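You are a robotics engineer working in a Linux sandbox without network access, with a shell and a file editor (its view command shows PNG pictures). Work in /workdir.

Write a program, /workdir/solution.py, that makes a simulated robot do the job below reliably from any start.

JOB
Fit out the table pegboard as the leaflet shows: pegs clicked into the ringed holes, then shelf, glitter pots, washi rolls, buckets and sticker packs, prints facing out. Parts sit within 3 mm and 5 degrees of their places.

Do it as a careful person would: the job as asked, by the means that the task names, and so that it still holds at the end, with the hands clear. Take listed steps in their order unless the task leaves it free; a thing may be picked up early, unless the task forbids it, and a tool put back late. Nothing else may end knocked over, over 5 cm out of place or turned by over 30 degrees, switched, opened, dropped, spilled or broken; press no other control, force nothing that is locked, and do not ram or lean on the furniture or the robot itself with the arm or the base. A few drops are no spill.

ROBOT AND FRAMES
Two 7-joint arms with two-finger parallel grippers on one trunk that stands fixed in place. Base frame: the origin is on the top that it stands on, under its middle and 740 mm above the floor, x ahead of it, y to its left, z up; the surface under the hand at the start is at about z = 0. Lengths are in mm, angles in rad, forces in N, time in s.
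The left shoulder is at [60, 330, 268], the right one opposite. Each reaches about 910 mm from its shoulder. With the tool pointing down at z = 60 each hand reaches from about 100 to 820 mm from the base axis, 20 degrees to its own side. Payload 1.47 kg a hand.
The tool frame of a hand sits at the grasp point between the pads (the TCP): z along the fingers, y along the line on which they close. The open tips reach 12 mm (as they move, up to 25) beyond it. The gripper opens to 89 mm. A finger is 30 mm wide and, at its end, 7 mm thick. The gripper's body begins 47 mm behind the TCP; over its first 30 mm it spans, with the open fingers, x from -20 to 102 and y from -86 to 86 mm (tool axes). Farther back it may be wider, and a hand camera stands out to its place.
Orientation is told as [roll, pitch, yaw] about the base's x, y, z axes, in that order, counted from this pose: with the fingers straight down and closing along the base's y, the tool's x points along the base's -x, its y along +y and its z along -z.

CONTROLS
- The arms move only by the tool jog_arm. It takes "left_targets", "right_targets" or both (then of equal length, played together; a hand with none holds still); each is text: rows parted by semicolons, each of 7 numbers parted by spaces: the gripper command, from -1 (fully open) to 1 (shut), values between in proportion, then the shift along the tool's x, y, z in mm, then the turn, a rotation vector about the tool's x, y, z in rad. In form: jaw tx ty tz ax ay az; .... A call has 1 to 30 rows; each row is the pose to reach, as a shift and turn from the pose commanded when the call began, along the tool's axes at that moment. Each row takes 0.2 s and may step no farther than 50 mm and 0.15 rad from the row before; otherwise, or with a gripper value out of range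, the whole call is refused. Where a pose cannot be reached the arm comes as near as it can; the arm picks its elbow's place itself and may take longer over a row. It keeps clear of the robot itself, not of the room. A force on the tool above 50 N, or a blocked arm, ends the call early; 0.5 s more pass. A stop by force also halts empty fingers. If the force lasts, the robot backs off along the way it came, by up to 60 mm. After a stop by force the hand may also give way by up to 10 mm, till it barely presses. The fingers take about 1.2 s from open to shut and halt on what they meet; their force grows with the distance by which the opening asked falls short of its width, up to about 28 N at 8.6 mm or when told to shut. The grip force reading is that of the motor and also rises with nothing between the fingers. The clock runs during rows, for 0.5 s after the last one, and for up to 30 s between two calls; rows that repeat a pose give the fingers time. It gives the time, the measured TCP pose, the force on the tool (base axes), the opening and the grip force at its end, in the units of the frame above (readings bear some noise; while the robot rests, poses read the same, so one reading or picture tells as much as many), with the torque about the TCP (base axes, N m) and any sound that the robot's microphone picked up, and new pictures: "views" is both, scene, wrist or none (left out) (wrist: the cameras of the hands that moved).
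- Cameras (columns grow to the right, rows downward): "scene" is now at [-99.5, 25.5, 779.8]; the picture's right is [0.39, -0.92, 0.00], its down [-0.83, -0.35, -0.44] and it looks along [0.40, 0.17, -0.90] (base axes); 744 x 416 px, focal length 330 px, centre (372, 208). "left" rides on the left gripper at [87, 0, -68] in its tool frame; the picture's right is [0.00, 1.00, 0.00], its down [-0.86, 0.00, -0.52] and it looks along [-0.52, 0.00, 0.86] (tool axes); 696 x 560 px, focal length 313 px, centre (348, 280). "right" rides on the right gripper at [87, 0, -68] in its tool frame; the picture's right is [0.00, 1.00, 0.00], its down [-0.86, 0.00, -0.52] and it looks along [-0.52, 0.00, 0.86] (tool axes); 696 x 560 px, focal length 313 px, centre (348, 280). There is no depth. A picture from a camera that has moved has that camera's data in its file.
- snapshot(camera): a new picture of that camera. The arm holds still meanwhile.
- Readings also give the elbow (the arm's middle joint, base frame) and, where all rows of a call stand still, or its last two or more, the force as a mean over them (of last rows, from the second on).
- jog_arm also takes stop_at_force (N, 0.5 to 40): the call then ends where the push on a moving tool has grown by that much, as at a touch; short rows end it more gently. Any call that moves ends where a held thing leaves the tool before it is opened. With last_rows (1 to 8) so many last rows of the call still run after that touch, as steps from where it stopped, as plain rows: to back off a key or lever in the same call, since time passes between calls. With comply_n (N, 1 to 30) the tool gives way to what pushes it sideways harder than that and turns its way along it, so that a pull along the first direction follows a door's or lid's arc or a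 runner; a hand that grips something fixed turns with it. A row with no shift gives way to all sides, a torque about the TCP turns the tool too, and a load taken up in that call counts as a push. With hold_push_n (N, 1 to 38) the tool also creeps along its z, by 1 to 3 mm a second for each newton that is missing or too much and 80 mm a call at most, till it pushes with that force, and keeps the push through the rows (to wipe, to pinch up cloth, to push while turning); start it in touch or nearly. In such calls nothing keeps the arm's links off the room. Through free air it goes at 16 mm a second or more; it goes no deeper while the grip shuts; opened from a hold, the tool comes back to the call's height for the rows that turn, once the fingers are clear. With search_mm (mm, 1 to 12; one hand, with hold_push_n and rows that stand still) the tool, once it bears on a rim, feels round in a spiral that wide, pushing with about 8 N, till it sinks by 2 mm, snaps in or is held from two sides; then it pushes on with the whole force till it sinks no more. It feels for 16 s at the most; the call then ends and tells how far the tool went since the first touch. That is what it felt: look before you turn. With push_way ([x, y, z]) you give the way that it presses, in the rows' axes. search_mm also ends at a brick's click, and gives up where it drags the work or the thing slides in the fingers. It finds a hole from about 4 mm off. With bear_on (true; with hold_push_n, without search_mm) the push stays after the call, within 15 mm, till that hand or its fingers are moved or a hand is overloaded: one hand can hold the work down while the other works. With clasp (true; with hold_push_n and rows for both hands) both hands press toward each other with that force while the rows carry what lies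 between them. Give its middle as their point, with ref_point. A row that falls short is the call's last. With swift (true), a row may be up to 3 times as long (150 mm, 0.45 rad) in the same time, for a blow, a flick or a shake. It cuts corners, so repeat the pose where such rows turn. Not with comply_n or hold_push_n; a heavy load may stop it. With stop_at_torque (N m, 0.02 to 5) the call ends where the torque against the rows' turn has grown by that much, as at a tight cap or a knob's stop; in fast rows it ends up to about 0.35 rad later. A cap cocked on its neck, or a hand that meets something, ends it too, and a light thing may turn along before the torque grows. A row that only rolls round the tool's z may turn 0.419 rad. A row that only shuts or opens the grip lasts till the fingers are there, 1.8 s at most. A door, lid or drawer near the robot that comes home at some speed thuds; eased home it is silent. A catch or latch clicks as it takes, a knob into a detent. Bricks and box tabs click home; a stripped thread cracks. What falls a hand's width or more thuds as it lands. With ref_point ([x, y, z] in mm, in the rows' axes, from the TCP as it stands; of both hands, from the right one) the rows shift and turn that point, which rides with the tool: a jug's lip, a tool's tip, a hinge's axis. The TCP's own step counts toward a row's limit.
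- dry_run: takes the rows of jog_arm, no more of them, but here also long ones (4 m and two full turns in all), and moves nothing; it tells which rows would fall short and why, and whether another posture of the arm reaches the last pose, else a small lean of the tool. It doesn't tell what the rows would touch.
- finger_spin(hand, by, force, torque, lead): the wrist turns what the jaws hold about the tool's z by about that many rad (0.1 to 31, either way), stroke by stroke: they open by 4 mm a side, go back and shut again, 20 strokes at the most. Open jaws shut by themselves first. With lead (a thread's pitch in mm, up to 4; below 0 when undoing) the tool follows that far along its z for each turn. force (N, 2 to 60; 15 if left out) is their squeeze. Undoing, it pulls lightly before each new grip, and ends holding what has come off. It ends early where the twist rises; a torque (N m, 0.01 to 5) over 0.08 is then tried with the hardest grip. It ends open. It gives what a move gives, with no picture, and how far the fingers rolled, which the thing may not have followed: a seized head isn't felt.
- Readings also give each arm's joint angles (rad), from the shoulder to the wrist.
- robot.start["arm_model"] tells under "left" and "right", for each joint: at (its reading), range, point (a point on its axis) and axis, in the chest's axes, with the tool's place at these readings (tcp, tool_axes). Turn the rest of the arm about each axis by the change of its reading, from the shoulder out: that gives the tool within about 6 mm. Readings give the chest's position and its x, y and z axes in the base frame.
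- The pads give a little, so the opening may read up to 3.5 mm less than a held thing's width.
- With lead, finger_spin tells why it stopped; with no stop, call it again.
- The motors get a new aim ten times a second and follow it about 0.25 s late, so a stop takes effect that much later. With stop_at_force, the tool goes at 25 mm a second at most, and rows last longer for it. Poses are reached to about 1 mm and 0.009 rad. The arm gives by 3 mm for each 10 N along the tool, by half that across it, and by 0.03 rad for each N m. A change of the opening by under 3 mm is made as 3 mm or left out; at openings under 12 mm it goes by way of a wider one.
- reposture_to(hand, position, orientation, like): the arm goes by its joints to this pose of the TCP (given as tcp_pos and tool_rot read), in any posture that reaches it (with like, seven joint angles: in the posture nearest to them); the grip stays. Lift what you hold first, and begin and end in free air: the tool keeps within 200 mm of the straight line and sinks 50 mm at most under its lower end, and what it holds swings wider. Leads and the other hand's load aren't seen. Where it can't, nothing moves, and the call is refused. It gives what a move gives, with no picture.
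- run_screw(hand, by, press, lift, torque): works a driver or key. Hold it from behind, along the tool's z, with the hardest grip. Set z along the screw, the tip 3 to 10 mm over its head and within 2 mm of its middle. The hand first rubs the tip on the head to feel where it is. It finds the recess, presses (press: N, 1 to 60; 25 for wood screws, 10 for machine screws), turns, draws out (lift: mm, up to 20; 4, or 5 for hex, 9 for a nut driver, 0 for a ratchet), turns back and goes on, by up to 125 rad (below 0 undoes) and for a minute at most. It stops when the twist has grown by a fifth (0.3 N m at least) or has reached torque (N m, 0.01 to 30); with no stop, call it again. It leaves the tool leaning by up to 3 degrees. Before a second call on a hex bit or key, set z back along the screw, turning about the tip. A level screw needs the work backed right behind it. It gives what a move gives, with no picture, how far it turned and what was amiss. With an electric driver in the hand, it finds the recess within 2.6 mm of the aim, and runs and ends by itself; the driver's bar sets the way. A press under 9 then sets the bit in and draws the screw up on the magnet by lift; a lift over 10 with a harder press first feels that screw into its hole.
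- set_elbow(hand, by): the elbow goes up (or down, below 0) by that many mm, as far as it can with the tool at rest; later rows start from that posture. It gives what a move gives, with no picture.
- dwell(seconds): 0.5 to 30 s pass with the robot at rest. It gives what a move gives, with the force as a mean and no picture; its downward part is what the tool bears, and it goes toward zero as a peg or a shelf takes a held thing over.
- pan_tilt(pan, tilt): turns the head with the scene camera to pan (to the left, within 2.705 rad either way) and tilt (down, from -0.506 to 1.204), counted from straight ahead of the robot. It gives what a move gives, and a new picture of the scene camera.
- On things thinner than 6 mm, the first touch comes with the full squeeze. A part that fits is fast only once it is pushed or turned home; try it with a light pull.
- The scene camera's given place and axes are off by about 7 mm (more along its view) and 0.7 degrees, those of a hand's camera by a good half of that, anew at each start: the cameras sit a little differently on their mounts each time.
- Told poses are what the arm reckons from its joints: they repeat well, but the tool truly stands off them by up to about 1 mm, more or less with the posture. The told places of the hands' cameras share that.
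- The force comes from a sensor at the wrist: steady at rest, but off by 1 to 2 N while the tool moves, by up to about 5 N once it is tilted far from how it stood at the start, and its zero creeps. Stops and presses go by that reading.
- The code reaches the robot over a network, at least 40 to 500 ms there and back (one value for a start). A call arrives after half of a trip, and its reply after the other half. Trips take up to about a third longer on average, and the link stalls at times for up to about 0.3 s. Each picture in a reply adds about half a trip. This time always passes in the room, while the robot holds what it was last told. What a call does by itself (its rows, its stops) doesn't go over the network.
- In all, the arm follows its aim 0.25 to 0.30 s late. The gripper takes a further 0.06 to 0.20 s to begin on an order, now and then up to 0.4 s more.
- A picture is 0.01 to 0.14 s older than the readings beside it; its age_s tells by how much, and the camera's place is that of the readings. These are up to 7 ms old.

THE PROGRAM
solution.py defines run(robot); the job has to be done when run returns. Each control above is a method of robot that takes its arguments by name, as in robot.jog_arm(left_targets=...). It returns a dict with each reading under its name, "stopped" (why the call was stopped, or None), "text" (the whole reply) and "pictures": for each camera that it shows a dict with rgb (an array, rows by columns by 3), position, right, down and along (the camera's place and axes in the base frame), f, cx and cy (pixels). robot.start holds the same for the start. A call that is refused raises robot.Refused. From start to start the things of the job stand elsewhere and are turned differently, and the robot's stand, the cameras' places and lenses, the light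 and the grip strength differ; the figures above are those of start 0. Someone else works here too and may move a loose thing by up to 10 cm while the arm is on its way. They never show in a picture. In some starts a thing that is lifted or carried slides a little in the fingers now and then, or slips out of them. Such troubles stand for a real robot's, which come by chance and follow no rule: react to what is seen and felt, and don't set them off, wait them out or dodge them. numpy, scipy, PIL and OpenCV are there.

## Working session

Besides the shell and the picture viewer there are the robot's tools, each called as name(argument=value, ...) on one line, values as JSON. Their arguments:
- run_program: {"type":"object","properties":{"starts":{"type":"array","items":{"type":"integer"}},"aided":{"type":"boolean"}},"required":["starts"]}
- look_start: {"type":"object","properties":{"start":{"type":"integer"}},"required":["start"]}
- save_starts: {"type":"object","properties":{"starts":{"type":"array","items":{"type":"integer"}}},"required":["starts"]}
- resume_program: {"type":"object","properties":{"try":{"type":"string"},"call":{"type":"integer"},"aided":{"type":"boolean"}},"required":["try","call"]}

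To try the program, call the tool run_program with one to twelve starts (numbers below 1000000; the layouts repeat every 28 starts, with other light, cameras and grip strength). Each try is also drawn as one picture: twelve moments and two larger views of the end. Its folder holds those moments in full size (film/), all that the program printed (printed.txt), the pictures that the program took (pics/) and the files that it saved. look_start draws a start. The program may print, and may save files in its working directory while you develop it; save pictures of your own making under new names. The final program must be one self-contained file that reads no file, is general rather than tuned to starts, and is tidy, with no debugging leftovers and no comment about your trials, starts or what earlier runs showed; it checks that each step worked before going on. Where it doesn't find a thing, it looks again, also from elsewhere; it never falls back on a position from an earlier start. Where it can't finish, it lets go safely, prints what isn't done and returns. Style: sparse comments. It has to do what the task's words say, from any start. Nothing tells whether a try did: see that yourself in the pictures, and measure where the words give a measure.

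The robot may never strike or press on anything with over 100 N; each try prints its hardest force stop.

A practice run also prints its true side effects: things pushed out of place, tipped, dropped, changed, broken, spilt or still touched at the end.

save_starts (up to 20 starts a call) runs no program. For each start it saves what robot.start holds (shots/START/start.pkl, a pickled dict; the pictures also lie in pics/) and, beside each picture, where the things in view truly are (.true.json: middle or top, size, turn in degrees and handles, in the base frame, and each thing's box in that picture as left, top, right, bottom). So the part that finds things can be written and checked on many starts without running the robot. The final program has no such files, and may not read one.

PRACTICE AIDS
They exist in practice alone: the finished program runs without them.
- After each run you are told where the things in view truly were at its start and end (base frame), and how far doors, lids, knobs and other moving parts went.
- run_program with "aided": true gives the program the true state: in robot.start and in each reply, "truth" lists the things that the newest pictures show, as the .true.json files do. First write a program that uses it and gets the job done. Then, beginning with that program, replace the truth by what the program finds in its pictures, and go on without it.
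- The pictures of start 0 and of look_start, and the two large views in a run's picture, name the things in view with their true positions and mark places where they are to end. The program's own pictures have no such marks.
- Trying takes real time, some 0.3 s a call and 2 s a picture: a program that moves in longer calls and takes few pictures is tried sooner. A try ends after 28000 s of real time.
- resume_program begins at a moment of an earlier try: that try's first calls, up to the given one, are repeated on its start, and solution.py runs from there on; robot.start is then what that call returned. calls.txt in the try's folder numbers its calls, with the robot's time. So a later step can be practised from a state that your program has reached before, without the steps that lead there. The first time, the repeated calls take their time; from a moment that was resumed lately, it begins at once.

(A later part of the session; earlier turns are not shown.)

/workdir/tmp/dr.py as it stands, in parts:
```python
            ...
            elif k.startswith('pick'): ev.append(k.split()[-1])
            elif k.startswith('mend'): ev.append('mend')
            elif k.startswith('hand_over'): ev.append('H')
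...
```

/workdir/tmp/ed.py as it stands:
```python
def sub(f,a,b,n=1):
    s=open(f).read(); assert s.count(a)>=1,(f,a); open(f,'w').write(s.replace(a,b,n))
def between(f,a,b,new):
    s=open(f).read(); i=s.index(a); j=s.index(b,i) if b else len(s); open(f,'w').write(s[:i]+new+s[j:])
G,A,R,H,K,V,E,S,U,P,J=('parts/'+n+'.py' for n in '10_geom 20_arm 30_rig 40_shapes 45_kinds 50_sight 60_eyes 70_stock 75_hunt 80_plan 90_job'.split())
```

run_program(starts=[141,144,145,147,150,152,155,158,161,165], aided=true)

```text
start 141: the program ran to its end; ended at 2288 s after 1047 calls; force stops 0; side effects: none; picture: runs/027_start141/film.png
truly, at the start (base frame, mm): pot shelf middle [216.0, 476.0, 15.0], turned -168.0 degrees; gold glitter pot middle [499.0, 265.0, 22.0], turned -165.0 degrees; pink glitter pot middle [335.0, 325.0, 28.0], turned 90.0 degrees; blue glitter pot middle [443.0, 350.0, 28.0], turned -141.0 degrees; black dotted washi roll middle [181.0, -233.0, 8.0], turned 152.0 degrees; pink dotted washi roll middle [109.0, -118.0, 8.0], turned 42.0 degrees; teal dotted washi roll middle [265.0, -127.0, 14.0], turned 24.0 degrees; teal mini bucket middle [326.0, -236.0, 54.0], turned -68.0 degrees; red mini bucket middle [358.0, -91.0, 54.0], turned -54.0 degrees; star sticker pack middle [445.0, -195.0, 53.0], turned -90.0 degrees; dot sticker pack middle [445.0, -85.0, 53.0], turned -90.0 degrees; beech peg middle [360.0, 490.0, 49.0], turned 90.0 degrees; beech peg middle [360.0, 445.0, 49.0], turned 90.0 degrees; beech peg middle [360.0, 400.0, 49.0], turned 90.0 degrees; beech peg middle [405.0, 490.0, 49.0], turned 90.0 degrees; beech peg middle [405.0, 445.0, 49.0], turned 90.0 degrees
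truly, at the end (base frame, mm): pot shelf middle [543.0, 271.0, 248.0], turned -90.0 degrees; gold glitter pot middle [499.0, 265.0, 22.0], turned -165.0 degrees; pink glitter pot middle [543.0, 271.0, 273.0], turned 93.0 degrees; blue glitter pot middle [443.0, 350.0, 28.0], turned -140.0 degrees; black dotted washi roll middle [542.0, 340.0, 91.0], turned -88.0 degrees; pink dotted washi roll middle [109.0, -118.0, 8.0], turned 42.0 degrees; teal dotted washi roll middle [263.0, -128.0, 14.0], turned 24.0 degrees; teal mini bucket middle [530.0, 60.0, 130.0], turned -90.0 degrees; red mini bucket middle [357.0, -91.0, 54.0], turned -54.0 degrees; star sticker pack middle [491.0, 129.0, 2.0], turned -37.0 degrees; dot sticker pack middle [444.0, -85.0, 53.0], turned -90.0 degrees; beech peg middle [360.0, 490.0, 49.0], turned 90.0 degrees; beech peg middle [360.0, 445.0, 49.0], turned 90.0 degrees; beech peg middle [551.0, 341.0, 100.0], turned 89.0 degrees; beech peg middle [405.0, 445.0, 49.0], turned 90.0 degrees; beech peg middle [551.0, 60.0, 169.0], turned 89.0 degrees
Not done: peg 2 (what it rests on is not in place).
Not done: peg 3 (what it rests on is not in place).
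Not done: peg 5 (what it rests on is not in place).
Not done: peg 9 (what it rests on is not in place).
Not done: gold pot (what it rests on is not in place).
Not done: blue pot (what it rests on is not in place).
Not done: pink roll (what it rests on is not in place).
Not done: teal roll (what it rests on is not in place).
Not done: red bucket (what it rests on is not in place).
Not done: star pack (the arm can't follow).
Not done: dot pack (what it rests on is not in place).

start 144: the program ran to its end; ended at 2185 s after 917 calls; force stops 0; side effects: none; picture: runs/027_start144/film.png
truly, at the start (base frame, mm): pot shelf middle [231.0, 47.0, 16.0], turned -123.0 degrees; gold glitter pot middle [451.0, 47.0, 28.0], turned 138.0 degrees; pink glitter pot middle [354.0, -34.0, 28.0], turned -58.0 degrees; blue glitter pot middle [400.0, 3.0, 28.0], turned 107.0 degrees; black dotted washi roll middle [286.0, -449.0, 14.0], turned -82.0 degrees; teal mini bucket middle [382.0, -466.0, 54.0], turned 40.0 degrees; red mini bucket middle [384.0, -365.0, 54.0], turned 70.0 degrees; star sticker pack middle [445.0, -495.0, 53.0], turned -90.0 degrees; dot sticker pack middle [445.0, -385.0, 53.0], turned -90.0 degrees; beech peg middle [318.0, 150.0, 49.0], turned 107.0 degrees; beech peg middle [331.0, 107.0, 49.0], turned 107.0 degrees; beech peg middle [345.0, 64.0, 49.0], turned 107.0 degrees; beech peg middle [361.0, 163.0, 49.0], turned 107.0 degrees; beech peg middle [374.0, 120.0, 49.0], turned 107.0 degrees; beech peg middle [388.0, 77.0, 49.0], turned 107.0 degrees; beech peg middle [404.0, 177.0, 49.0], turned 107.0 degrees
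truly, at the end (base frame, mm): pot shelf middle [543.0, -30.0, 249.0], turned 90.0 degrees; gold glitter pot middle [452.0, 47.0, 28.0], turned 138.0 degrees; pink glitter pot middle [354.0, -33.0, 28.0], turned -58.0 degrees; blue glitter pot middle [542.0, -90.0, 273.0], turned 66.0 degrees; black dotted washi roll middle [287.0, -449.0, 14.0], turned -82.0 degrees; pink dotted washi roll middle [582.0, -386.0, 8.0], turned 163.0 degrees; teal dotted washi roll middle [174.0, -517.0, 8.0], turned 94.0 degrees; teal mini bucket middle [531.0, -240.0, 130.0], turned 92.0 degrees; red mini bucket middle [384.0, -363.0, 54.0], turned 69.0 degrees; star sticker pack middle [545.0, -241.0, 275.0], turned -90.0 degrees; dot sticker pack middle [440.0, -384.0, 54.0], turned -90.0 degrees; beech peg middle [318.0, 150.0, 49.0], turned 107.0 degrees; beech peg middle [551.0, -30.0, 100.0], turned -87.0 degrees; beech peg middle [345.0, 64.0, 49.0], turned 107.0 degrees; beech peg middle [374.0, 120.0, 49.0], turned 107.0 degrees; beech peg middle [551.0, -240.0, 169.0], turned 91.0 degrees
Not done: peg 1 (what it rests on is not in place).
Not done: peg 3 (what it rests on is not in place).
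Not done: peg 5 (what it rests on is not in place).
Not done: peg 9 (what it rests on is not in place).
Not done: gold pot (what it rests on is not in place).
Not done: pink pot (what it rests on is not in place).
Not done: black roll (what it rests on is not in place).
Not done: pink roll (the hands can't get at it).
Not done: teal roll (what it rests on is not in place).
Not done: red bucket (what it rests on is not in place).
Not done: dot pack (what it rests on is not in place).

start 145: the program ran to its end; ended at 2394 s after 1045 calls; force stops 0; side effects: none; picture: runs/027_start145/film.png
truly, at the start (base frame, mm): pot shelf middle [240.0, 512.0, 16.0], turned 114.0 degrees; gold glitter pot middle [445.0, 385.0, 28.0], turned 134.0 degrees; pink glitter pot middle [326.0, 349.0, 28.0], turned 93.0 degrees; blue glitter pot middle [385.0, 353.0, 28.0], turned 93.0 degrees; black dotted washi roll middle [257.0, -218.0, 14.0], turned 90.0 degrees; pink dotted washi roll middle [109.0, -201.0, 8.0], turned -113.0 degrees; teal dotted washi roll middle [259.0, -70.0, 14.0], turned 84.0 degrees; teal mini bucket middle [312.0, -143.0, 54.0], turned -166.0 degrees; red mini bucket middle [395.0, -49.0, 54.0], turned 92.0 degrees; star sticker pack middle [445.0, -195.0, 53.0], turned -90.0 degrees; dot sticker pack middle [445.0, -85.0, 53.0], turned -90.0 degrees; beech peg middle [341.0, 516.0, 49.0], turned 93.0 degrees; beech peg middle [344.0, 471.0, 49.0], turned 93.0 degrees; beech peg middle [346.0, 426.0, 49.0], turned 93.0 degrees; beech peg middle [386.0, 518.0, 49.0], turned 93.0 degrees; beech peg middle [389.0, 473.0, 49.0], turned 93.0 degrees
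truly, at the end (base frame, mm): pot shelf middle [543.0, 269.0, 248.0], turned -90.0 degrees; gold glitter pot middle [445.0, 385.0, 28.0], turned 134.0 degrees; pink glitter pot middle [542.0, 269.0, 273.0], turned 4.0 degrees; blue glitter pot middle [386.0, 353.0, 28.0], turned 93.0 degrees; black dotted washi roll middle [259.0, -217.0, 14.0], turned 90.0 degrees; pink dotted washi roll middle [109.0, -201.0, 8.0], turned -113.0 degrees; teal dotted washi roll middle [545.0, 200.0, 90.0], turned 90.0 degrees; teal mini bucket middle [532.0, 59.0, 131.0], turned -89.0 degrees; red mini bucket middle [397.0, -49.0, 54.0], turned 92.0 degrees; star sticker pack middle [447.0, -195.0, 53.0], turned -90.0 degrees; dot sticker pack middle [546.0, -81.0, 274.0], turned -90.0 degrees; beech peg middle [550.0, 200.0, 99.0], turned 130.0 degrees; beech peg middle [344.0, 471.0, 49.0], turned 93.0 degrees; beech peg middle [346.0, 426.0, 49.0], turned 93.0 degrees; beech peg middle [551.0, 340.0, 239.0], turned 91.0 degrees; beech peg middle [389.0, 473.0, 49.0], turned 93.0 degrees
   !! the left arm did not get through (stopped in row 13 (left hand): the held thing left the tool; the commanded pose is now the measured one) [130.2    0.49] call 78
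Not done: peg 1 (what it rests on is not in place).
Not done: peg 2 (what it rests on is not in place).
Not done: peg 5 (what it rests on is not in place).
Not done: peg 8 (what it rests on is not in place).
Not done: gold pot (what it rests on is not in place).
Not done: blue pot (what it rests on is not in place).
Not done: black roll (what it rests on is not in place).
Not done: pink roll (what it rests on is not in place).
Not done: red bucket (what it rests on is not in place).
Not done: star pack (what it rests on is not in place).

start 147: the program ran to its end; ended at 3362 s after 1096 calls; force stops 0; side effects: none; picture: runs/027_start147/film.png
truly, at the start (base frame, mm): pot shelf middle [197.0, 257.0, 15.0], turned 76.0 degrees; gold glitter pot middle [395.0, 58.0, 28.0], turned 94.0 degrees; pink glitter pot middle [281.0, 24.0, 28.0], turned -26.0 degrees; blue glitter pot middle [248.0, 85.0, 28.0], turned 14.0 degrees; black dotted washi roll middle [212.0, -397.0, 14.0], turned 157.0 degrees; pink dotted washi roll middle [187.0, -290.0, 14.0], turned 146.0 degrees; teal mini bucket middle [326.0, -407.0, 54.0], turned 123.0 degrees; red mini bucket middle [288.0, -308.0, 54.0], turned 71.0 degrees; star sticker pack middle [395.0, -445.0, 53.0], turned -90.0 degrees; dot sticker pack middle [395.0, -335.0, 53.0], turned -90.0 degrees; beech peg middle [290.0, 216.0, 49.0], turned 94.0 degrees; beech peg middle [293.0, 171.0, 49.0], turned 94.0 degrees; beech peg middle [296.0, 126.0, 49.0], turned 94.0 degrees; beech peg middle [335.0, 219.0, 49.0], turned 94.0 degrees; beech peg middle [338.0, 174.0, 49.0], turned 94.0 degrees; beech peg middle [341.0, 129.0, 49.0], turned 94.0 degrees
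truly, at the end (base frame, mm): pot shelf middle [339.0, 102.0, 51.0], turned -72.0 degrees; gold glitter pot middle [399.0, 97.0, 23.0], turned -61.0 degrees; pink glitter pot middle [281.0, 25.0, 28.0], turned -26.0 degrees; blue glitter pot middle [248.0, 86.0, 28.0], turned 14.0 degrees; pink dotted washi roll middle [187.0, -290.0, 14.0], turned 146.0 degrees; teal dotted washi roll middle [446.0, -337.0, 21.0], turned -90.0 degrees; teal mini bucket middle [485.0, -267.0, 25.0], turned 37.0 degrees; red mini bucket middle [288.0, -308.0, 54.0], turned 71.0 degrees; star sticker pack middle [395.0, -445.0, 53.0], turned -90.0 degrees; dot sticker pack middle [395.0, -335.0, 53.0], turned -90.0 degrees; beech peg middle [501.0, -50.0, 100.0], turned 91.0 degrees; beech peg middle [289.0, 167.0, 51.0], turned 105.0 degrees; beech peg middle [296.0, 127.0, 49.0], turned 94.0 degrees; beech peg middle [501.0, 90.0, 240.0], turned -90.0 degrees; beech peg middle [341.0, 178.0, 49.0], turned 83.0 degrees; beech peg middle [501.0, -190.0, 170.0], turned -90.0 degrees
Traceback (most recent call last):
  File "solution.py", line 2562, in run
    try: _run(robot)
         ~~~~^^^^^^^
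  File "solution.py", line 2417, in run
    job.fit_out()
    ~~~~~~~~~~~^^
  File "solution.py", line 2397, in fit_out
    self.work_on(part, patient)
    ~~~~~~~~~~~~^^^^^^^^^^^^^^^
  File "solution.py", line 2586, in <lambda>
    Job.work_on=lambda j,p,a:_work(j,p,a) if p in CHOSEN else None
                             ~~~~~^^^^^^^
  File "solution.py", line 2385, in work_on
    self.advance(part)
    ~~~~~~~~~~~~^^^^^^
  File "solution.py", line 2611, in _slider
    return _advance(j,p)
  File "solution.py", line 2501, in g
    b=before(self,*a,**k) if before else None
      ~~~~~~^^^^^^^^^^^^^
  File "solution.py", line 2569, in _cap
    if j.rig.now['time']>CAP: raise RuntimeError('time cap')
                              ^^^^^^^^^^^^^^^^^^^^^^^^^^^^^^
RuntimeError: time cap

start 150: the program ran to its end; ended at 3238 s after 1178 calls; force stops 0; side effects: none; picture: runs/027_start150/film.png
truly, at the start (base frame, mm): pot shelf middle [233.0, 624.0, 15.0], turned -64.0 degrees; gold glitter pot middle [458.0, 436.0, 28.0], turned 87.0 degrees; pink glitter pot middle [306.0, 486.0, 28.0], turned -115.0 degrees; blue glitter pot middle [398.0, 439.0, 28.0], turned 87.0 degrees; black dotted washi roll middle [136.0, -160.0, 8.0], turned -45.0 degrees; pink dotted washi roll middle [237.0, 42.0, 14.0], turned -152.0 degrees; teal dotted washi roll middle [124.0, 59.0, 8.0], turned 129.0 degrees; teal mini bucket middle [386.0, -106.0, 54.0], turned -152.0 degrees; red mini bucket middle [350.0, 31.0, 54.0], turned -23.0 degrees; star sticker pack middle [445.0, -95.0, 53.0], turned -90.0 degrees; dot sticker pack middle [445.0, 15.0, 53.0], turned -90.0 degrees; beech peg middle [373.0, 606.0, 49.0], turned 86.0 degrees; beech peg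 middle [370.0, 561.0, 49.0], turned 86.0 degrees; beech peg middle [367.0, 516.0, 49.0], turned 86.0 degrees; beech peg middle [417.0, 603.0, 49.0], turned 86.0 degrees; beech peg middle [415.0, 559.0, 49.0], turned 86.0 degrees
truly, at the end (base frame, mm): pot shelf middle [542.0, 396.0, 95.0], turned 145.0 degrees; gold glitter pot middle [448.0, 464.0, 28.0], turned 91.0 degrees; blue glitter pot middle [398.0, 439.0, 28.0], turned 87.0 degrees; black dotted washi roll middle [541.0, 441.0, 91.0], turned -89.0 degrees; pink dotted washi roll middle [237.0, 42.0, 14.0], turned -152.0 degrees; teal dotted washi roll middle [124.0, 59.0, 8.0], turned 129.0 degrees; teal mini bucket middle [386.0, -106.0, 54.0], turned -152.0 degrees; red mini bucket middle [530.0, 49.0, 26.0], turned 127.0 degrees; star sticker pack middle [547.0, 160.0, 274.0], turned -90.0 degrees; dot sticker pack middle [445.0, 15.0, 53.0], turned -90.0 degrees; beech peg middle [551.0, 440.0, 100.0], turned -91.0 degrees; beech peg middle [551.0, 440.0, 240.0], turned 89.0 degrees; beech peg middle [551.0, 20.0, 170.0], turned -90.0 degrees; beech peg middle [412.0, 514.0, 49.0], turned 86.0 degrees; beech peg middle [462.0, 601.0, 49.0], turned 86.0 degrees; beech peg middle [551.0, 160.0, 309.0], turned -90.0 degrees
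Not done: peg 2 (what it rests on is not in place).
Not done: peg 3 (what it rests on is not in place).
Not done: peg 4 (what it rests on is not in place).
Not done: peg 9 (what it rests on is not in place).
Not done: shelf (it is not to be found).
Not done: gold pot (what it rests on is not in place).
Not done: pink pot (what it rests on is not in place).
Not done: blue pot (what it rests on is not in place).
Not done: pink roll (what it rests on is not in place).
Not done: teal roll (what it rests on is not in place).
Not done: teal bucket (what it rests on is not in place).
Not done: red bucket (the hands can't get at it).
Not done: dot pack (what it rests on is not in place).

start 152: the program ran to its end; ended at 3311 s after 1162 calls; force stops 0; side effects: pb roll teal is still touched; picture: runs/027_start152/film.png
truly, at the start (base frame, mm): pot shelf middle [216.0, 356.0, 16.0], turned 82.0 degrees; gold glitter pot middle [414.0, 342.0, 28.0], turned -97.0 degrees; pink glitter pot middle [299.0, 469.0, 28.0], turned 159.0 degrees; blue glitter pot middle [497.0, 260.0, 22.0], turned 25.0 degrees; black dotted washi roll middle [80.0, -157.0, 8.0], turned -118.0 degrees; pink dotted washi roll middle [260.0, -106.0, 14.0], turned 121.0 degrees; teal dotted washi roll middle [110.0, -49.0, 8.0], turned -118.0 degrees; teal mini bucket middle [347.0, -158.0, 54.0], turned 150.0 degrees; red mini bucket middle [357.0, -59.0, 54.0], turned 151.0 degrees; star sticker pack middle [445.0, -195.0, 53.0], turned -90.0 degrees; dot sticker pack middle [445.0, -85.0, 53.0], turned -90.0 degrees; beech peg middle [350.0, 496.0, 49.0], turned 79.0 degrees; beech peg middle [341.0, 452.0, 49.0], turned 79.0 degrees; beech peg middle [332.0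, 408.0, 49.0], turned 79.0 degrees; beech peg middle [394.0, 487.0, 49.0], turned 79.0 degrees; beech peg middle [385.0, 443.0, 49.0], turned 79.0 degrees
truly, at the end (base frame, mm): pot shelf middle [519.0, 282.0, 64.0], turned 111.0 degrees; gold glitter pot middle [413.0, 342.0, 28.0], turned -97.0 degrees; pink glitter pot middle [299.0, 469.0, 28.0], turned 159.0 degrees; blue glitter pot middle [511.0, 255.0, 22.0], turned -19.0 degrees; black dotted washi roll middle [80.0, -157.0, 8.0], turned -118.0 degrees; pink dotted washi roll middle [260.0, -106.0, 14.0], turned 121.0 degrees; teal dotted washi roll middle [488.0, 201.0, 100.0], turned 111.0 degrees; teal mini bucket middle [347.0, -158.0, 54.0], turned 150.0 degrees; red mini bucket middle [357.0, -59.0, 54.0], turned 151.0 degrees; star sticker pack middle [445.0, -195.0, 53.0], turned -90.0 degrees; dot sticker pack middle [445.0, -85.0, 53.0], turned -90.0 degrees; beech peg middle [550.0, 199.0, 99.0], turned 92.0 degrees; beech peg middle [341.0, 452.0, 49.0], turned 79.0 degrees; beech peg middle [332.0, 408.0, 49.0], turned 79.0 degrees; beech peg middle [551.0, 340.0, 240.0], turned -179.0 degrees; beech peg middle [385.0, 443.0, 49.0], turned 79.0 degrees
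Traceback (most recent call last):
  File "solution.py", line 2562, in run
    try: _run(robot)
         ~~~~^^^^^^^
  File "solution.py", line 2417, in run
    job.fit_out()
    ~~~~~~~~~~~^^
  File "solution.py", line 2397, in fit_out
    self.work_on(part, patient)
    ~~~~~~~~~~~~^^^^^^^^^^^^^^^
  File "solution.py", line 2586, in <lambda>
    Job.work_on=lambda j,p,a:_work(j,p,a) if p in CHOSEN else None
                             ~~~~~^^^^^^^
  File "solution.py", line 2385, in work_on
    self.advance(part)
    ~~~~~~~~~~~~^^^^^^
  File "solution.py", line 2611, in _slider
    return _advance(j,p)
  File "solution.py", line 2501, in g
    b=before(self,*a,**k) if before else None
      ~~~~~~^^^^^^^^^^^^^
  File "solution.py", line 2569, in _cap
    if j.rig.now['time']>CAP: raise RuntimeError('time cap')
                              ^^^^^^^^^^^^^^^^^^^^^^^^^^^^^^
RuntimeError: time cap

start 155: the program ran to its end; ended at 2844 s after 1155 calls; force stops 0; side effects: none; picture: runs/027_start155/film.png
truly, at the start (base frame, mm): pot shelf middle [253.0, 557.0, 16.0], turned 98.0 degrees; gold glitter pot middle [459.0, 400.0, 28.0], turned 78.0 degrees; pink glitter pot middle [307.0, 415.0, 28.0], turned -26.0 degrees; blue glitter pot middle [380.0, 457.0, 28.0], turned 167.0 degrees; black dotted washi roll middle [129.0, 3.0, 8.0], turned 140.0 degrees; pink dotted washi roll middle [277.0, 3.0, 14.0], turned -117.0 degrees; teal dotted washi roll middle [133.0, -116.0, 8.0], turned -113.0 degrees; teal mini bucket middle [348.0, -116.0, 54.0], turned -109.0 degrees; red mini bucket middle [371.0, 3.0, 54.0], turned 29.0 degrees; star sticker pack middle [445.0, -95.0, 53.0], turned -90.0 degrees; dot sticker pack middle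 [445.0, 15.0, 53.0], turned -90.0 degrees; beech peg middle [360.0, 590.0, 49.0], turned 90.0 degrees; beech peg middle [360.0, 545.0, 49.0], turned 90.0 degrees; beech peg middle [360.0, 500.0, 49.0], turned 90.0 degrees; beech peg middle [405.0, 590.0, 49.0], turned 90.0 degrees; beech peg middle [405.0, 545.0, 49.0], turned 90.0 degrees
truly, at the end (base frame, mm): pot shelf middle [253.0, 557.0, 16.0], turned 98.0 degrees; gold glitter pot middle [459.0, 400.0, 28.0], turned 78.0 degrees; pink glitter pot middle [307.0, 415.0, 28.0], turned -26.0 degrees; blue glitter pot middle [380.0, 457.0, 28.0], turned 167.0 degrees; black dotted washi roll middle [129.0, 3.0, 8.0], turned 140.0 degrees; pink dotted washi roll middle [542.0, 371.0, 90.0], turned 89.0 degrees; teal dotted washi roll middle [133.0, -116.0, 8.0], turned -113.0 degrees; teal mini bucket middle [531.0, 160.0, 131.0], turned -92.0 degrees; red mini bucket middle [377.0, 4.0, 54.0], turned 28.0 degrees; star sticker pack middle [448.0, 127.0, 2.0], turned -92.0 degrees; dot sticker pack middle [451.0, 15.0, 53.0], turned -91.0 degrees; beech peg middle [551.0, 371.0, 100.0], turned -91.0 degrees; beech peg middle [405.0, 590.0, 49.0], turned 90.0 degrees; beech peg middle [407.0, 547.0, 49.0], turned 89.0 degrees; beech peg middle [551.0, 160.0, 169.0], turned 90.0 degrees; beech peg middle [450.0, 590.0, 49.0], turned 90.0 degrees
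   !! the left arm did not get through (None) [391.32   1.58] call 465
   !! the left arm did not get through (None) [7.74 0.04] call 482
   !! the left arm did not get through (None) [19.31  0.45] call 491
   !! the left arm did not get through (None) [31.58  0.47] call 494
   !! the left arm did not get through (None) [25.58  0.56] call 497
   !! the left arm did not get through (None) [7.4  0.11] call 514
   !! the left arm did not get through (None) [11.23  0.29] call 528
   !! the left arm did not get through (None) [9.02 0.46] call 532
Not done: peg 1 (what it rests on is not in place).
Not done: peg 3 (what it rests on is not in place).
Not done: peg 5 (what it rests on is not in place).
Not done: peg 6 (what it rests on is not in place).
Not done: peg 7 (what it rests on is not in place).
Not done: peg 9 (what it rests on is not in place).
Not done: shelf (what it rests on is not in place).
Not done: gold pot (what it rests on is not in place).
Not done: pink pot (what it rests on is not in place).
Not done: blue pot (what it rests on is not in place).
Not done: black roll (what it rests on is not in place).
Not done: teal roll (what it rests on is not in place).
Not done: red bucket (what it rests on is not in place).
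Not done: star pack (no way to take it on).
Not done: dot pack (what it rests on is not in place).

start 158: the program ran to its end; ended at 1892 s after 792 calls; force stops 0; side effects: none; picture: runs/027_start158/film.png
truly, at the start (base frame, mm): pot shelf middle [158.0, 67.0, 16.0], turned -10.0 degrees; gold glitter pot middle [367.0, 38.0, 28.0], turned 78.0 degrees; pink glitter pot middle [253.0, 152.0, 28.0], turned -126.0 degrees; blue glitter pot middle [304.0, 64.0, 28.0], turned 172.0 degrees; black dotted washi roll middle [208.0, -398.0, 14.0], turned -112.0 degrees; pink dotted washi roll middle [207.0, -312.0, 14.0], turned 90.0 degrees; teal mini bucket middle [332.0, -434.0, 54.0], turned 130.0 degrees; red mini bucket middle [315.0, -302.0, 54.0], turned -12.0 degrees; star sticker pack middle [395.0, -445.0, 53.0], turned -90.0 degrees; dot sticker pack middle [395.0, -335.0, 53.0], turned -90.0 degrees; beech peg middle [308.0, 219.0, 49.0], turned 78.0 degrees; beech peg middle [299.0, 175.0, 49.0], turned 78.0 degrees; beech peg middle [289.0, 131.0, 49.0], turned 78.0 degrees; beech peg middle [352.0, 210.0, 49.0], turned 78.0 degrees; beech peg middle [343.0, 166.0, 49.0], turned 78.0 degrees; beech peg middle [333.0, 122.0, 49.0], turned 78.0 degrees
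truly, at the end (base frame, mm): pot shelf middle [158.0, 67.0, 16.0], turned -10.0 degrees; gold glitter pot middle [367.0, 38.0, 28.0], turned 78.0 degrees; pink glitter pot middle [253.0, 152.0, 28.0], turned -126.0 degrees; blue glitter pot middle [304.0, 64.0, 28.0], turned 172.0 degrees; black dotted washi roll middle [208.0, -397.0, 14.0], turned -112.0 degrees; pink dotted washi roll middle [207.0, -311.0, 14.0], turned 90.0 degrees; teal dotted washi roll middle [492.0, -50.0, 90.0], turned 90.0 degrees; teal mini bucket middle [332.0, -433.0, 54.0], turned 130.0 degrees; red mini bucket middle [480.0, -331.0, 131.0], turned -89.0 degrees; star sticker pack middle [395.0, -444.0, 53.0], turned -90.0 degrees; dot sticker pack middle [495.0, -330.0, 274.0], turned -89.0 degrees; beech peg middle [501.0, -50.0, 100.0], turned 92.0 degrees; beech peg middle [299.0, 175.0, 49.0], turned 78.0 degrees; beech peg middle [289.0, 131.0, 49.0], turned 78.0 degrees; beech peg middle [352.0, 210.0, 49.0], turned 78.0 degrees; beech peg middle [501.0, -330.0, 169.0], turned 92.0 degrees
Not done: peg 1 (what it rests on is not in place).
Not done: peg 2 (what it rests on is not in place).
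Not done: peg 4 (what it rests on is not in place).
Not done: peg 6 (what it rests on is not in place).
Not done: peg 7 (what it rests on is not in place).
Not done: peg 8 (what it rests on is not in place).
Not done: shelf (what it rests on is not in place).
Not done: gold pot (what it rests on is not in place).
Not done: pink pot (what it rests on is not in place).
Not done: blue pot (what it rests on is not in place).
Not done: black roll (what it rests on is not in place).
Not done: pink roll (what it rests on is not in place).
Not done: teal bucket (what it rests on is not in place).
Not done: star pack (what it rests on is not in place).

start 161: the program ran to its end; ended at 2364 s after 926 calls; force stops 0; side effects: none; picture: runs/027_start161/film.png
truly, at the start (base frame, mm): pot shelf middle [237.0, 340.0, 18.0], turned 69.0 degrees; gold glitter pot middle [406.0, 163.0, 28.0], turned 123.0 degrees; pink glitter pot middle [330.0, 376.0, 28.0], turned 170.0 degrees; blue glitter pot middle [308.0, 327.0, 28.0], turned -68.0 degrees; black dotted washi roll middle [278.0, -145.0, 14.0], turned 9.0 degrees; pink dotted washi roll middle [66.0, -133.0, 8.0], turned 81.0 degrees; teal dotted washi roll middle [248.0, -221.0, 14.0], turned 24.0 degrees; teal mini bucket middle [362.0, -324.0, 54.0], turned 45.0 degrees; red mini bucket middle [357.0, -192.0, 54.0], turned 141.0 degrees; star sticker pack middle [445.0, -295.0, 53.0], turned -90.0 degrees; dot sticker pack middle [445.0, -185.0, 53.0], turned -90.0 degrees; beech peg middle [366.0, 368.0, 49.0], turned 72.0 degrees; beech peg middle [353.0, 325.0, 49.0], turned 72.0 degrees; beech peg middle [339.0, 282.0, 49.0], turned 72.0 degrees; beech peg middle [409.0, 354.0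, 49.0], turned 72.0 degrees; beech peg middle [395.0, 311.0, 49.0], turned 72.0 degrees
truly, at the end (base frame, mm): pot shelf middle [236.0, 341.0, 18.0], turned 69.0 degrees; gold glitter pot middle [406.0, 164.0, 28.0], turned 123.0 degrees; pink glitter pot middle [330.0, 377.0, 28.0], turned 170.0 degrees; blue glitter pot middle [308.0, 328.0, 28.0], turned -68.0 degrees; black dotted washi roll middle [278.0, -145.0, 14.0], turned 9.0 degrees; pink dotted washi roll middle [542.0, 171.0, 91.0], turned 88.0 degrees; teal dotted washi roll middle [248.0, -221.0, 14.0], turned 24.0 degrees; teal mini bucket middle [362.0, -324.0, 54.0], turned 45.0 degrees; red mini bucket middle [530.0, -149.0, 25.0], turned -30.0 degrees; star sticker pack middle [546.0, -40.0, 274.0], turned -89.0 degrees; dot sticker pack middle [435.0, -185.0, 53.0], turned -90.0 degrees; beech peg middle [366.0, 369.0, 49.0], turned 72.0 degrees; beech peg middle [551.0, 170.0, 100.0], turned 91.0 degrees; beech peg middle [338.0, 283.0, 49.0], turned 72.0 degrees; beech peg middle [409.0, 355.0, 49.0], turned 72.0 degrees; beech peg middle [551.0, -180.0, 170.0], turned -90.0 degrees
Not done: peg 1 (what it rests on is not in place).
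Not done: peg 3 (what it rests on is not in place).
Not done: peg 4 (what it rests on is not in place).
Not done: peg 6 (what it rests on is not in place).
Not done: peg 7 (what it rests on is not in place).
Not done: peg 9 (what it rests on is not in place).
Not done: shelf (what it rests on is not in place).
Not done: gold pot (what it rests on is not in place).
Not done: pink pot (what it rests on is not in place).
Not done: blue pot (what it rests on is not in place).
Not done: black roll (what it rests on is not in place).
Not done: teal roll (what it rests on is not in place).
Not done: teal bucket (what it rests on is not in place).
Not done: red bucket (the hands can't get at it).
Not done: dot pack (what it rests on is not in place).

start 165: the program ran to its end; ended at 3024 s after 1018 calls; force stops 0; side effects: none; picture: runs/027_start165/film.png
truly, at the start (base frame, mm): pot shelf middle [187.0, 509.0, 16.0], turned 137.0 degrees; gold glitter pot middle [409.0, 330.0, 28.0], turned 88.0 degrees; pink glitter pot middle [279.0, 347.0, 28.0], turned -80.0 degrees; blue glitter pot middle [349.0, 332.0, 28.0], turned 88.0 degrees; black dotted washi roll middle [92.0, -44.0, 8.0], turned 146.0 degrees; pink dotted washi roll middle [197.0, -43.0, 14.0], turned 179.0 degrees; teal dotted washi roll middle [218.0, -209.0, 14.0], turned -35.0 degrees; teal mini bucket middle [292.0, -195.0, 54.0], turned -90.0 degrees; red mini bucket middle [305.0, -65.0, 54.0], turned -81.0 degrees; star sticker pack middle [395.0, -195.0, 53.0], turned -90.0 degrees; dot sticker pack middle [395.0, -85.0, 53.0], turned -90.0 degrees; beech peg middle [320.0, 499.0, 49.0], turned 87.0 degrees; beech peg middle [318.0, 454.0, 49.0], turned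 87.0 degrees; beech peg middle [317.0, 409.0, 49.0], turned 87.0 degrees; beech peg middle [365.0, 497.0, 49.0], turned 87.0 degrees; beech peg middle [363.0, 452.0, 49.0], turned 87.0 degrees
truly, at the end (base frame, mm): gold glitter pot middle [408.0, 329.0, 28.0], turned 88.0 degrees; pink glitter pot middle [279.0, 347.0, 28.0], turned -80.0 degrees; blue glitter pot middle [349.0, 332.0, 28.0], turned 88.0 degrees; black dotted washi roll middle [92.0, -44.0, 8.0], turned 146.0 degrees; pink dotted washi roll middle [197.0, -43.0, 14.0], turned 179.0 degrees; teal mini bucket middle [481.0, 60.0, 130.0], turned 90.0 degrees; red mini bucket middle [305.0, -65.0, 54.0], turned -81.0 degrees; star sticker pack middle [496.0, 59.0, 275.0], turned -90.0 degrees; dot sticker pack middle [395.0, -85.0, 53.0], turned -90.0 degrees; beech peg middle [501.0, 200.0, 100.0], turned -90.0 degrees; beech peg middle [318.0, 453.0, 49.0], turned 87.0 degrees; beech peg middle [317.0, 408.0, 49.0], turned 87.0 degrees; beech peg middle [501.0, 340.0, 240.0], turned 91.0 degrees; beech peg middle [363.0, 451.0, 49.0], turned 87.0 degrees; beech peg middle [500.0, 60.0, 169.0], turned 87.0 degrees; beech peg middle [410.0, 494.0, 49.0], turned 87.0 degrees
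Not done: peg 1 (what it rests on is not in place).
Not done: peg 2 (what it rests on is not in place).
Not done: peg 5 (what it rests on is not in place).
Not done: peg 7 (it is not to be found).
Not done: peg 9 (what it rests on is not in place).
Not done: shelf (what it rests on is not in place).
Not done: gold pot (what it rests on is not in place).
Not done: pink pot (what it rests on is not in place).
Not done: blue pot (what it rests on is not in place).
Not done: black roll (what it rests on is not in place).
Not done: pink roll (what it rests on is not in place).
Not done: teal roll (it is not to be found).
Not done: red bucket (what it rests on is not in place).
Not done: dot pack (what it rests on is not in place).
```

```bash
cd /workdir && python3 - <<'E'
import sys; sys.path.insert(0,'tmp')
from ed import *
sub('tmp/dr.py',"elif k.startswith('mend')","elif k.startswith('slide '): ev.append('SL')\n            elif k.startswith('forced'): ev.append('f')\n            elif k.startswith('mend')")
sub('tmp/dr.py',"[:130]","[:190]")
E
python3 tmp/dr.py 027; grep -h '>>> END' runs/027*/log.txt | cut -c1-60
```

```text
141 dev peg 1 499 340 100  @470,355,16
141 dev peg 6 411 505 132  @410,558,15 f SL @410,556,13 g6 !clear_for g6 P OK
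141 dev shelf 227 421 72  @221,414,16 g9 H !call P OK
141 dev pink pot 519 270 313  @406,251,22 f SL @392,230,22 g3 P OK
141 dev black roll 260 -118 97  @258,-107,24 g3 P OK
141 dev teal bucket 283 -200 122  @273,-182,54 g31 S g21 P OK
141 dev star pack 482 33 285  @496,59,-1 @495,59,2 SL @493,100,2 @493,101,2 SL @491,129,2 p73 !fail p73 !fail p73 !fail p73 !fail p73 !fail p73 !fail p73 !fail p73 !fail p73 !fail p73 !fail p73 !fail p73 !fail p73 !fail 
144 dev peg 4 499 -240 170  @460,-143,6 g5 P OK
144 dev peg 8 499 -239 310  @538,-175,6 f SL @526,-186,6 p16 H P OK
144 dev blue pot 520 -90 312  @426,-143,14 g6 P OK
144 dev pink roll 488 -31 97  @583,-385,8 @583,-385,8 !advance @583,-385,8 !advance @583,-385,8 !advance
144 dev teal bucket 388 -410 186  @419,-450,56 f SL @420,-450,56 g18 P OK
144 dev star pack 442 -484 123  @490,-459,20 p35 H P OK
145 NAT peg 4 508 186 204  @347,177,6 g5 P OK
145 dev peg 7 504 234 250  @336,275,6 f SL @337,270,6 g6 H !call !call !call !call !travel !fail H P OK
145 dev peg 9 466 414 302  @362,608,6 g6 P OK
145 dev shelf 484 269 268  @439,127,12 g20 H P OK
145 NAT pink pot 326 349 88  @354,335,21 f SL @312,347,21 g7 P !look !look !look !_dropput
145 dev pink pot 519 270 312  @476,269,15 g6 P OK
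145 dev teal roll 477 198 104  @461,263,8 g4 P mend mend OK
145 dev teal bucket 483 61 146  @477,50,48 g15 P !look OK
145 dev dot pack 498 -80 279  @522,-68,13 @524,-68,15 p45 !clear_for p13 H P OK
147 dev peg 4 450 -190 170  x @432,-188,6 g5 P OK
147 dev peg 8 449 -190 310  @460,-221,6 p26 !fail g5 P OK
147 dev shelf 357 100 185  x x x x x !look !look x x !seek x x !look !look x x x x !seek x x x x x !look !look x x !seek
147 dev teal roll 437 -50 101  x !look !look !seek !look !look x !seek !look !look x !seek
147 dev teal bucket 430 -190 148  @485,-266,30 f SL @483,-267,24 p51 !clear_for @483,-266,25 p51 !clear_for p55 !fail @484,-266,24 p51 !clear_for @483,-266,26 p51 !fail @484,-266,26
150 dev peg 1 499 439 100  @526,425,6 g6 P OK
150 dev peg 7 459 479 159  @497,505,15 f SL @503,508,14 p18 S g5 P OK
150 dev shelf 483 369 268  x !look !look x x x x !seek x x x !look !look x x x x !seek x x x !look !look x x x x !seek
150 dev black roll 156 -123 58  @158,-128,8 g3 P mend mend OK
150 dev red bucket 479 18 146  @541,41,25 f SL @540,41,26 @540,41,26 SL @529,48,26 @529,48,25 !advance @529,48,25 !advance @529,49,27 !advance
150 dev star pack 464 139 296  @485,140,8 p5 H P OK
152 dev peg 3 498 200 100  @502,172,6 g5 P OK
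152 dev peg 9 497 -80 309  @352,79,6 g6 P OK
152 dev shelf 482 271 267  x x x x !seek !look !look x x x x x x x !seek !look !look x x x x x x x !seek
152 dev teal roll 488 200 100  @440,240,14 f SL @422,224,8 g3 P !back_out P P !back_out P P !back_out P P !back_out S g3 P !back_out P P !back_out P P P !back_out P P !back_out P P !back_out S !call !call g3 P !back_out P
155 dev peg 2 376 532 149  @434,518,30
155 dev peg 8 507 316 259  @511,220,6 f SL @506,224,6 g5 P OK f SL x x @437,520,33
155 dev pink roll 296 18 74  @292,18,14 g4 P OK
155 dev teal bucket 463 141 153  @546,81,25 p47 S !look !look !look g36 !expect !fail g39 !clear_for g27 !expect !fail g26 !call !expect !fail g28 !expect !fail g29 !expect !fail g27 !call !expect !fail g26 !expect !fail g2
155 dev star pack 441 -38 182  x @472,-90,34 p160 !fail @460,-52,43 p81 x @457,-108,43 !pick g4 !fail @451,-94,61 g4 @470,-28,61 !pick g7 !fail @476,-101,40 p166 !fail @478,-86,53 p162 x @463,-75,38 !pick p160 x @479,-61,
158 dev peg 5 448 -331 170  @430,-388,18 @431,-389,16 !advance
158 dev peg 9 388 176 285  @619,392,6 g5 P !back_out P P OK @432,-388,16 !advance @431,-391,20 !advance
158 dev teal roll 438 -52 99  @459,-338,24 f SL @459,-323,23 p8 H P OK
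158 dev dot pack 446 -329 278  @411,-237,10 f SL @415,-232,10 p100 H P !call !call !call !call !travel !fail P OK
158 dev red bucket 451 -285 129  @438,-203,24 g0 P OK
161 dev peg 8 403 287 139  @348,250,29 f SL @343,253,19 g5 P !back_out P !back_out P OK
161 dev pink roll 326 73 73  @338,56,8 g3 P OK
161 dev red bucket 478 -183 145  @466,-194,59 f SL @544,-158,24 @544,-158,25 SL @529,-151,24 @529,-151,24 !advance @529,-151,24 !advance @529,-151,24 !advance
161 dev star pack 468 -104 246  @451,-214,51 g11 @481,-240,53 !pick g3 @448,-282,46 !pick p165 @470,-195,58 !pick g5 @368,-92,34 !pick p167 @451,-9,28 !pick p167 H P !back_out P !back_out P !back_out P !back_out g2 @450,-3
165 dev peg 4 450 60 170  @428,-4,6 f SL @434,19,6 g5 P OK
165 dev peg 7 451 199 240  !look !look x x x x x x x !seek
165 dev teal roll 441 199 100  !look !look !seek !look !look !seek !look !look !seek
165 dev teal bucket 431 60 146  @352,53,26 g21 P OK
165 dev star pack 446 58 278  @432,105,2 f SL @396,97,2 p1 H P OK
>>> END 2287.5 cpu 380 rss 347 board [574.8 129.8  99.6] ['p
>>> END 2185.3 cpu 385 rss 371 board [ 575.7 -169.6   99.8] 
>>> END 2394.0 cpu 365 rss 373 board [576.5 129.9 100.4] ['p
>>> END 3361.1 cpu 724 rss 442 board [ 525.1 -120.2  100.6] 
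>>> END 3238.0 cpu 799 rss 426 board [574.8 229.2 100.1] ['p
>>> END 3310.8 cpu 669 rss 430 board [574.4 129.9 100.2] ['p
>>> END 2843.4 cpu 524 rss 466 board [574.6 229.3 100.2] ['p
>>> END 1891.6 cpu 308 rss 393 board [ 525.3 -120.6  100.1] 
>>> END 2364.1 cpu 498 rss 406 board [574.2  28.9  99.9] ['p
>>> END 3023.5 cpu 475 rss 418 board [526.5 129.3 100.5] ['p
```

```bash
cd /workdir; cat tmp/lg.sh tmp/pv.py; grep -n '>>>' runs/027_start141/log.txt | grep -A14 'slide star' | cut -c1-170 | tail -24
```

```text
#!/bin/bash
# lg.sh run start 'from-regex' lines
grep '>>>' runs/$1_start$2/log.txt | cut -c5- | sed -n "/$3/,\$p" | head -${4:-20} | sed -E 's/\[ +/[/g; s/ +/ /g; s/\. /  /g; s/ +/ /g; s/ \]/]/g' | cut -c1-${5:-170}
# pv.py cols scale start:view[:x,y,z] ... raw pictures (brightened), marking a point; env RUN
import sys,os,glob; sys.path.insert(0,'tmp')
from dbg import *
R=os.environ.get('RUN','026'); ims=[]; C={}
for a in sys.argv[3:]:
    s,v,*ps=a.split(':'); D=C.get(s) or C.setdefault(s,load_run(f'runs/{R}_start{s}')); V=D['view'](int(v))
    im=np.clip(V.rgb*float(os.environ.get('GAIN',1.25)),0,255).astype(np.uint8); cv2.putText(im,f'{s}:{v}',(5,20),0,.7,(255,0,255),2)
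    for p in ps:
        uv=V.pixels(apply(inv(V.pose),np.array(p.split(','),float))); cv2.circle(im,tuple(uv.astype(int).tolist()),22,(255,0,255),1)
    ims.append(im)
sheet(ims,int(sys.argv[1]),sc=float(sys.argv[2]))
1004:>>>    verify True [493.2 100.4   2.  -86.7  28.3 -28.3]
1005:>>>    hunt cpu 15 t 69 found True
1006:>>>   SEEK star pack #786 fallen True near [493.18 100.36   2.02]
1019:>>>    search [493. 102.] v119l,120l 0.85 [493. 100.   1.] est-true [-0.6  0.3 -1.4] yaw -36 tilt 90
1020:>>>    search [489.  98.] v119l,120l 0.85 [494. 100.   1.] est-true [-0.5  0.3 -1.2] yaw -36 tilt 90
1021:>>>    search [485.  42.] v119l,120l 0.85 [493. 100.   1.] est-true [-0.5  0.3 -0.6] yaw -36 tilt 90
1022:>>>    search [537. 126.] v119l,120l 0.85 [493. 100.   1.] est-true [-0.6  0.3 -1.5] yaw -36 tilt 90
1029:>>>    search [494. 100.] v121l,122l 0.85 [493. 101.   1.] est-true [-0.7  1.2 -1.4] yaw -36 tilt 90
--
1032:>>> slide star pack t1856 #804 left cost 0.9 from [493. 101.   2.] by [-10.  49.   0.] tool z [ 0.24 -0.1  -0.97] est-true [-0.8  0.7 -0. ] yaw -36 tilt 90
1043:>>>   SEEK star pack #814 fallen True near [483.49 149.74   1.99]
1055:>>>    search [485. 150.] v123l,124l 0.86 [491. 129.   2.] est-true [-0.1  0.3 -0.2] yaw -37 tilt 90
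1056:>>>    search [485. 122.] v123l,124l 0.86 [491. 129.   2.] est-true [-0.1  0.2 -0.2] yaw -37 tilt 90
1057:>>>    search [513. 170.] v123l,124l 0.85 [491. 129.   0.] est-true [-0.1  0.2 -1.9] yaw -37 tilt 90
1058:>>>    search [433. 102.] v123l,124l 0.86 [491. 129.   2.] est-true [-0.1  0.2 -0.2] yaw -37 tilt 90
1069:>>>    search [491. 129.] v125l,126l 0.85 [491. 130.   1.] est-true [-0.1  0.9 -1.1] yaw -37 tilt 90
1070:>>>    verify True [491.  129.4   2.  -86.6  28.9 -28.9]
1071:>>>    hunt cpu 11 t 50 found True
1072:>>> pick star pack t1932 #835 left cost 14.0 p73
1087:>>>   confirm v127l,128l True L0.86 moved [-0.1  0.1 -0. ] est-true [-0.2  0.4 -0. ] yaw -37 tilt 90
1088:>>>   !trouble the arm can't follow fail
1090:>>> pick star pack t1959 #850 left cost 15.1 p73
1099:>>>   confirm v129l,130l True L0.87 moved [-0.3 -0.2 -0. ] est-true [-0.5  0.2 -0. ] yaw -37 tilt 90
1100:>>>   !trouble the arm can't follow fail
```

```bash
cd /workdir && grep '>>>' runs/027_start155/log.txt | grep -A24 'pick teal bucket.*p47' | cut -c1-170 | grep -v search; grep -E '^#(45[5-9]|46[0-6]) ' runs/027_start155/log.txt | cut -c1-330
```

```text
>>> pick teal bucket t1067 #431 left cost 9.3 p47
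>>>   confirm v71l,72l True L0.74 moved [ 0.3  0.5 -0. ] est-true [-0.4 -0.2  0.4] yaw -146 tilt 85
>>>   review red bucket v71l,72l moved [ 2.  3. -0.] est-true [0.3 1.2 1.2] yaw 29 tilt 0
>>>   review star pack v71l,72l moved [-3.  4. -0.] est-true [-3.7  0.4  0.2] yaw -90 tilt 7
>>>  set_down t1113 #449 cost 6.9
>>>   connect left leeway 0 ok False cpu 2
>>>   connect left leeway 90 ok False cpu 2
>>>   !trouble no place to look from look
>>>   !trouble no place to look from look
>>>   !trouble no place to look from look
>>>   measure v73l L0.59 slide [-1.2 -0.8  1.1  0.9 -0.5  0.8] arm [0. 0. 0.] w 46.4 est-true [-0.5  1.3  1.1] yaw -27 tilt 88
>>>   feel stopped #461 stopped in row 7 (left hand): the force on the tool changed by as much [-0.2 -0.   5.5] [0.1 0.1 1.2]
>>> pick teal bucket t1158 #463 left cost 10.0 g36
>>>   !trouble the left arm did not get through (None) expect
>>>   !trouble the left arm did not get through (None) fail
>>> pick teal bucket t1164 #466 left cost 9.9 g39
>>>   confirm v74l,75l True L0.69 moved [-4.4  3.7  0.6] est-true [-0.2  0.9  0.6] yaw -26 tilt 85
>>>   !trouble the way to it is not clear clear_for
>>> pick teal bucket t1194 #479 left cost 7.8 g27
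>>>   !trouble the left arm did not get through (None) expect
>>>   !trouble the left arm did not get through (None) fail
>>> pick teal bucket t1199 #483 left cost 8.5 g26
>>>   !trouble reposture_to was refused: it found no way there; nothing moved call
>>>   !trouble the left arm did not get through (None) expect
>>>   !trouble the left arm did not get through (None) fail
#455 reposture_to {'hand': 'left', 'position': [298.82885800124035, -162.86964541922563, 249.31184255465618], 'orientation': [-0.3144147166205865, 0.24431004970665637, 0.6111360124735289], 'like': [-0.3152947745400984, 0.9359500399729341, 1.730732686098335, 2.0088213329952866, -0.9765511145415235, 1.0415806681737512, -0.77529464
#456 jog_arm {'left_targets': 10} t=1141.2 [] l:[220.3, -68.4, 171.0] F[0.1, -0.1, 0.1] w46.4 q[-0.262, 1.03, 1.723, 2.105, -0.84, 1.419, -1.454]
#457 reposture_to {'hand': 'left', 'position': [219.7009625455622, -68.33495619846293, 171.36415204483671], 'orientation': [0.02253646433702307, 0.1835553870121076, -0.12587289970099969], 'like': [-0.2330028601420372, 1.159392702436844, 1.7675111522750517, 2.0939441046870355, -0.934529307985641, 1.5136412419042937, -1.3871019190
#458 jog_arm {'left_targets': 22} t=1147.5 [] l:[141.3, 155.1, 100.1] F[0.4, 0.0, -0.2] w46.4 q[-0.009, 1.41, 1.604, 2.379, -0.859, 2.213, -2.827]
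#459 dwell {'seconds': 0.5} t=1148.8 [] 
#460 snapshot {'camera': 'left'} t=None ['taken'] 
#461 jog_arm {'left_targets': 7, 'stop_at_force': 4} t=1154.0 ["stopped in row 7 (left hand): the force on the tool changed by as much as was asked; the commanded pose now lies on the row's line, as far along as the tool got"] l:[141.4, 154.3, 40.2] F[0.1, 0.1, 1.2] w46.4 q[0.017, 1.47, 1.45, 2.388, -1.03, 2.15, -2.838]
#462 jog_arm {'left_targets': 3} t=1155.8 [] l:[141.4, 154.3, 40.2] F[0.2, 0.0, 0.2] w63.6 q[0.017, 1.47, 1.45, 2.389, -1.03, 2.15, -2.838]
#463 jog_arm {'left_targets': 5} t=1157.6 [] l:[127.7, 96.8, 86.0] F[0.2, -0.1, 0.2] w63.6 q[0.199, 1.41, 1.543, 2.189, -0.901, 2.197, -2.836]
#464 jog_arm {'left_targets': 1} t=1159.1 [] l:[127.6, 96.7, 86.0] F[0.2, -0.1, 0.2] w69.6 q[0.199, 1.41, 1.543, 2.189, -0.899, 2.197, -2.836]
#465 jog_arm {'left_targets': 27} t=1161.9 ["left hand out of reach, approached as far as the arm can: row 5 (row 5: the arm would meet the robot's body; short by 9.0 mm and 0.017 rad)"] l:[158.9, 199.1, 218.6] F[0.1, 0.4, 0.3] w69.6 q[-0.175, 1.213, 1.751, 2.3, -0.443, 2.37, -2.571]
#466 dwell {'seconds': 1.0} t=1163.7 [] 
```

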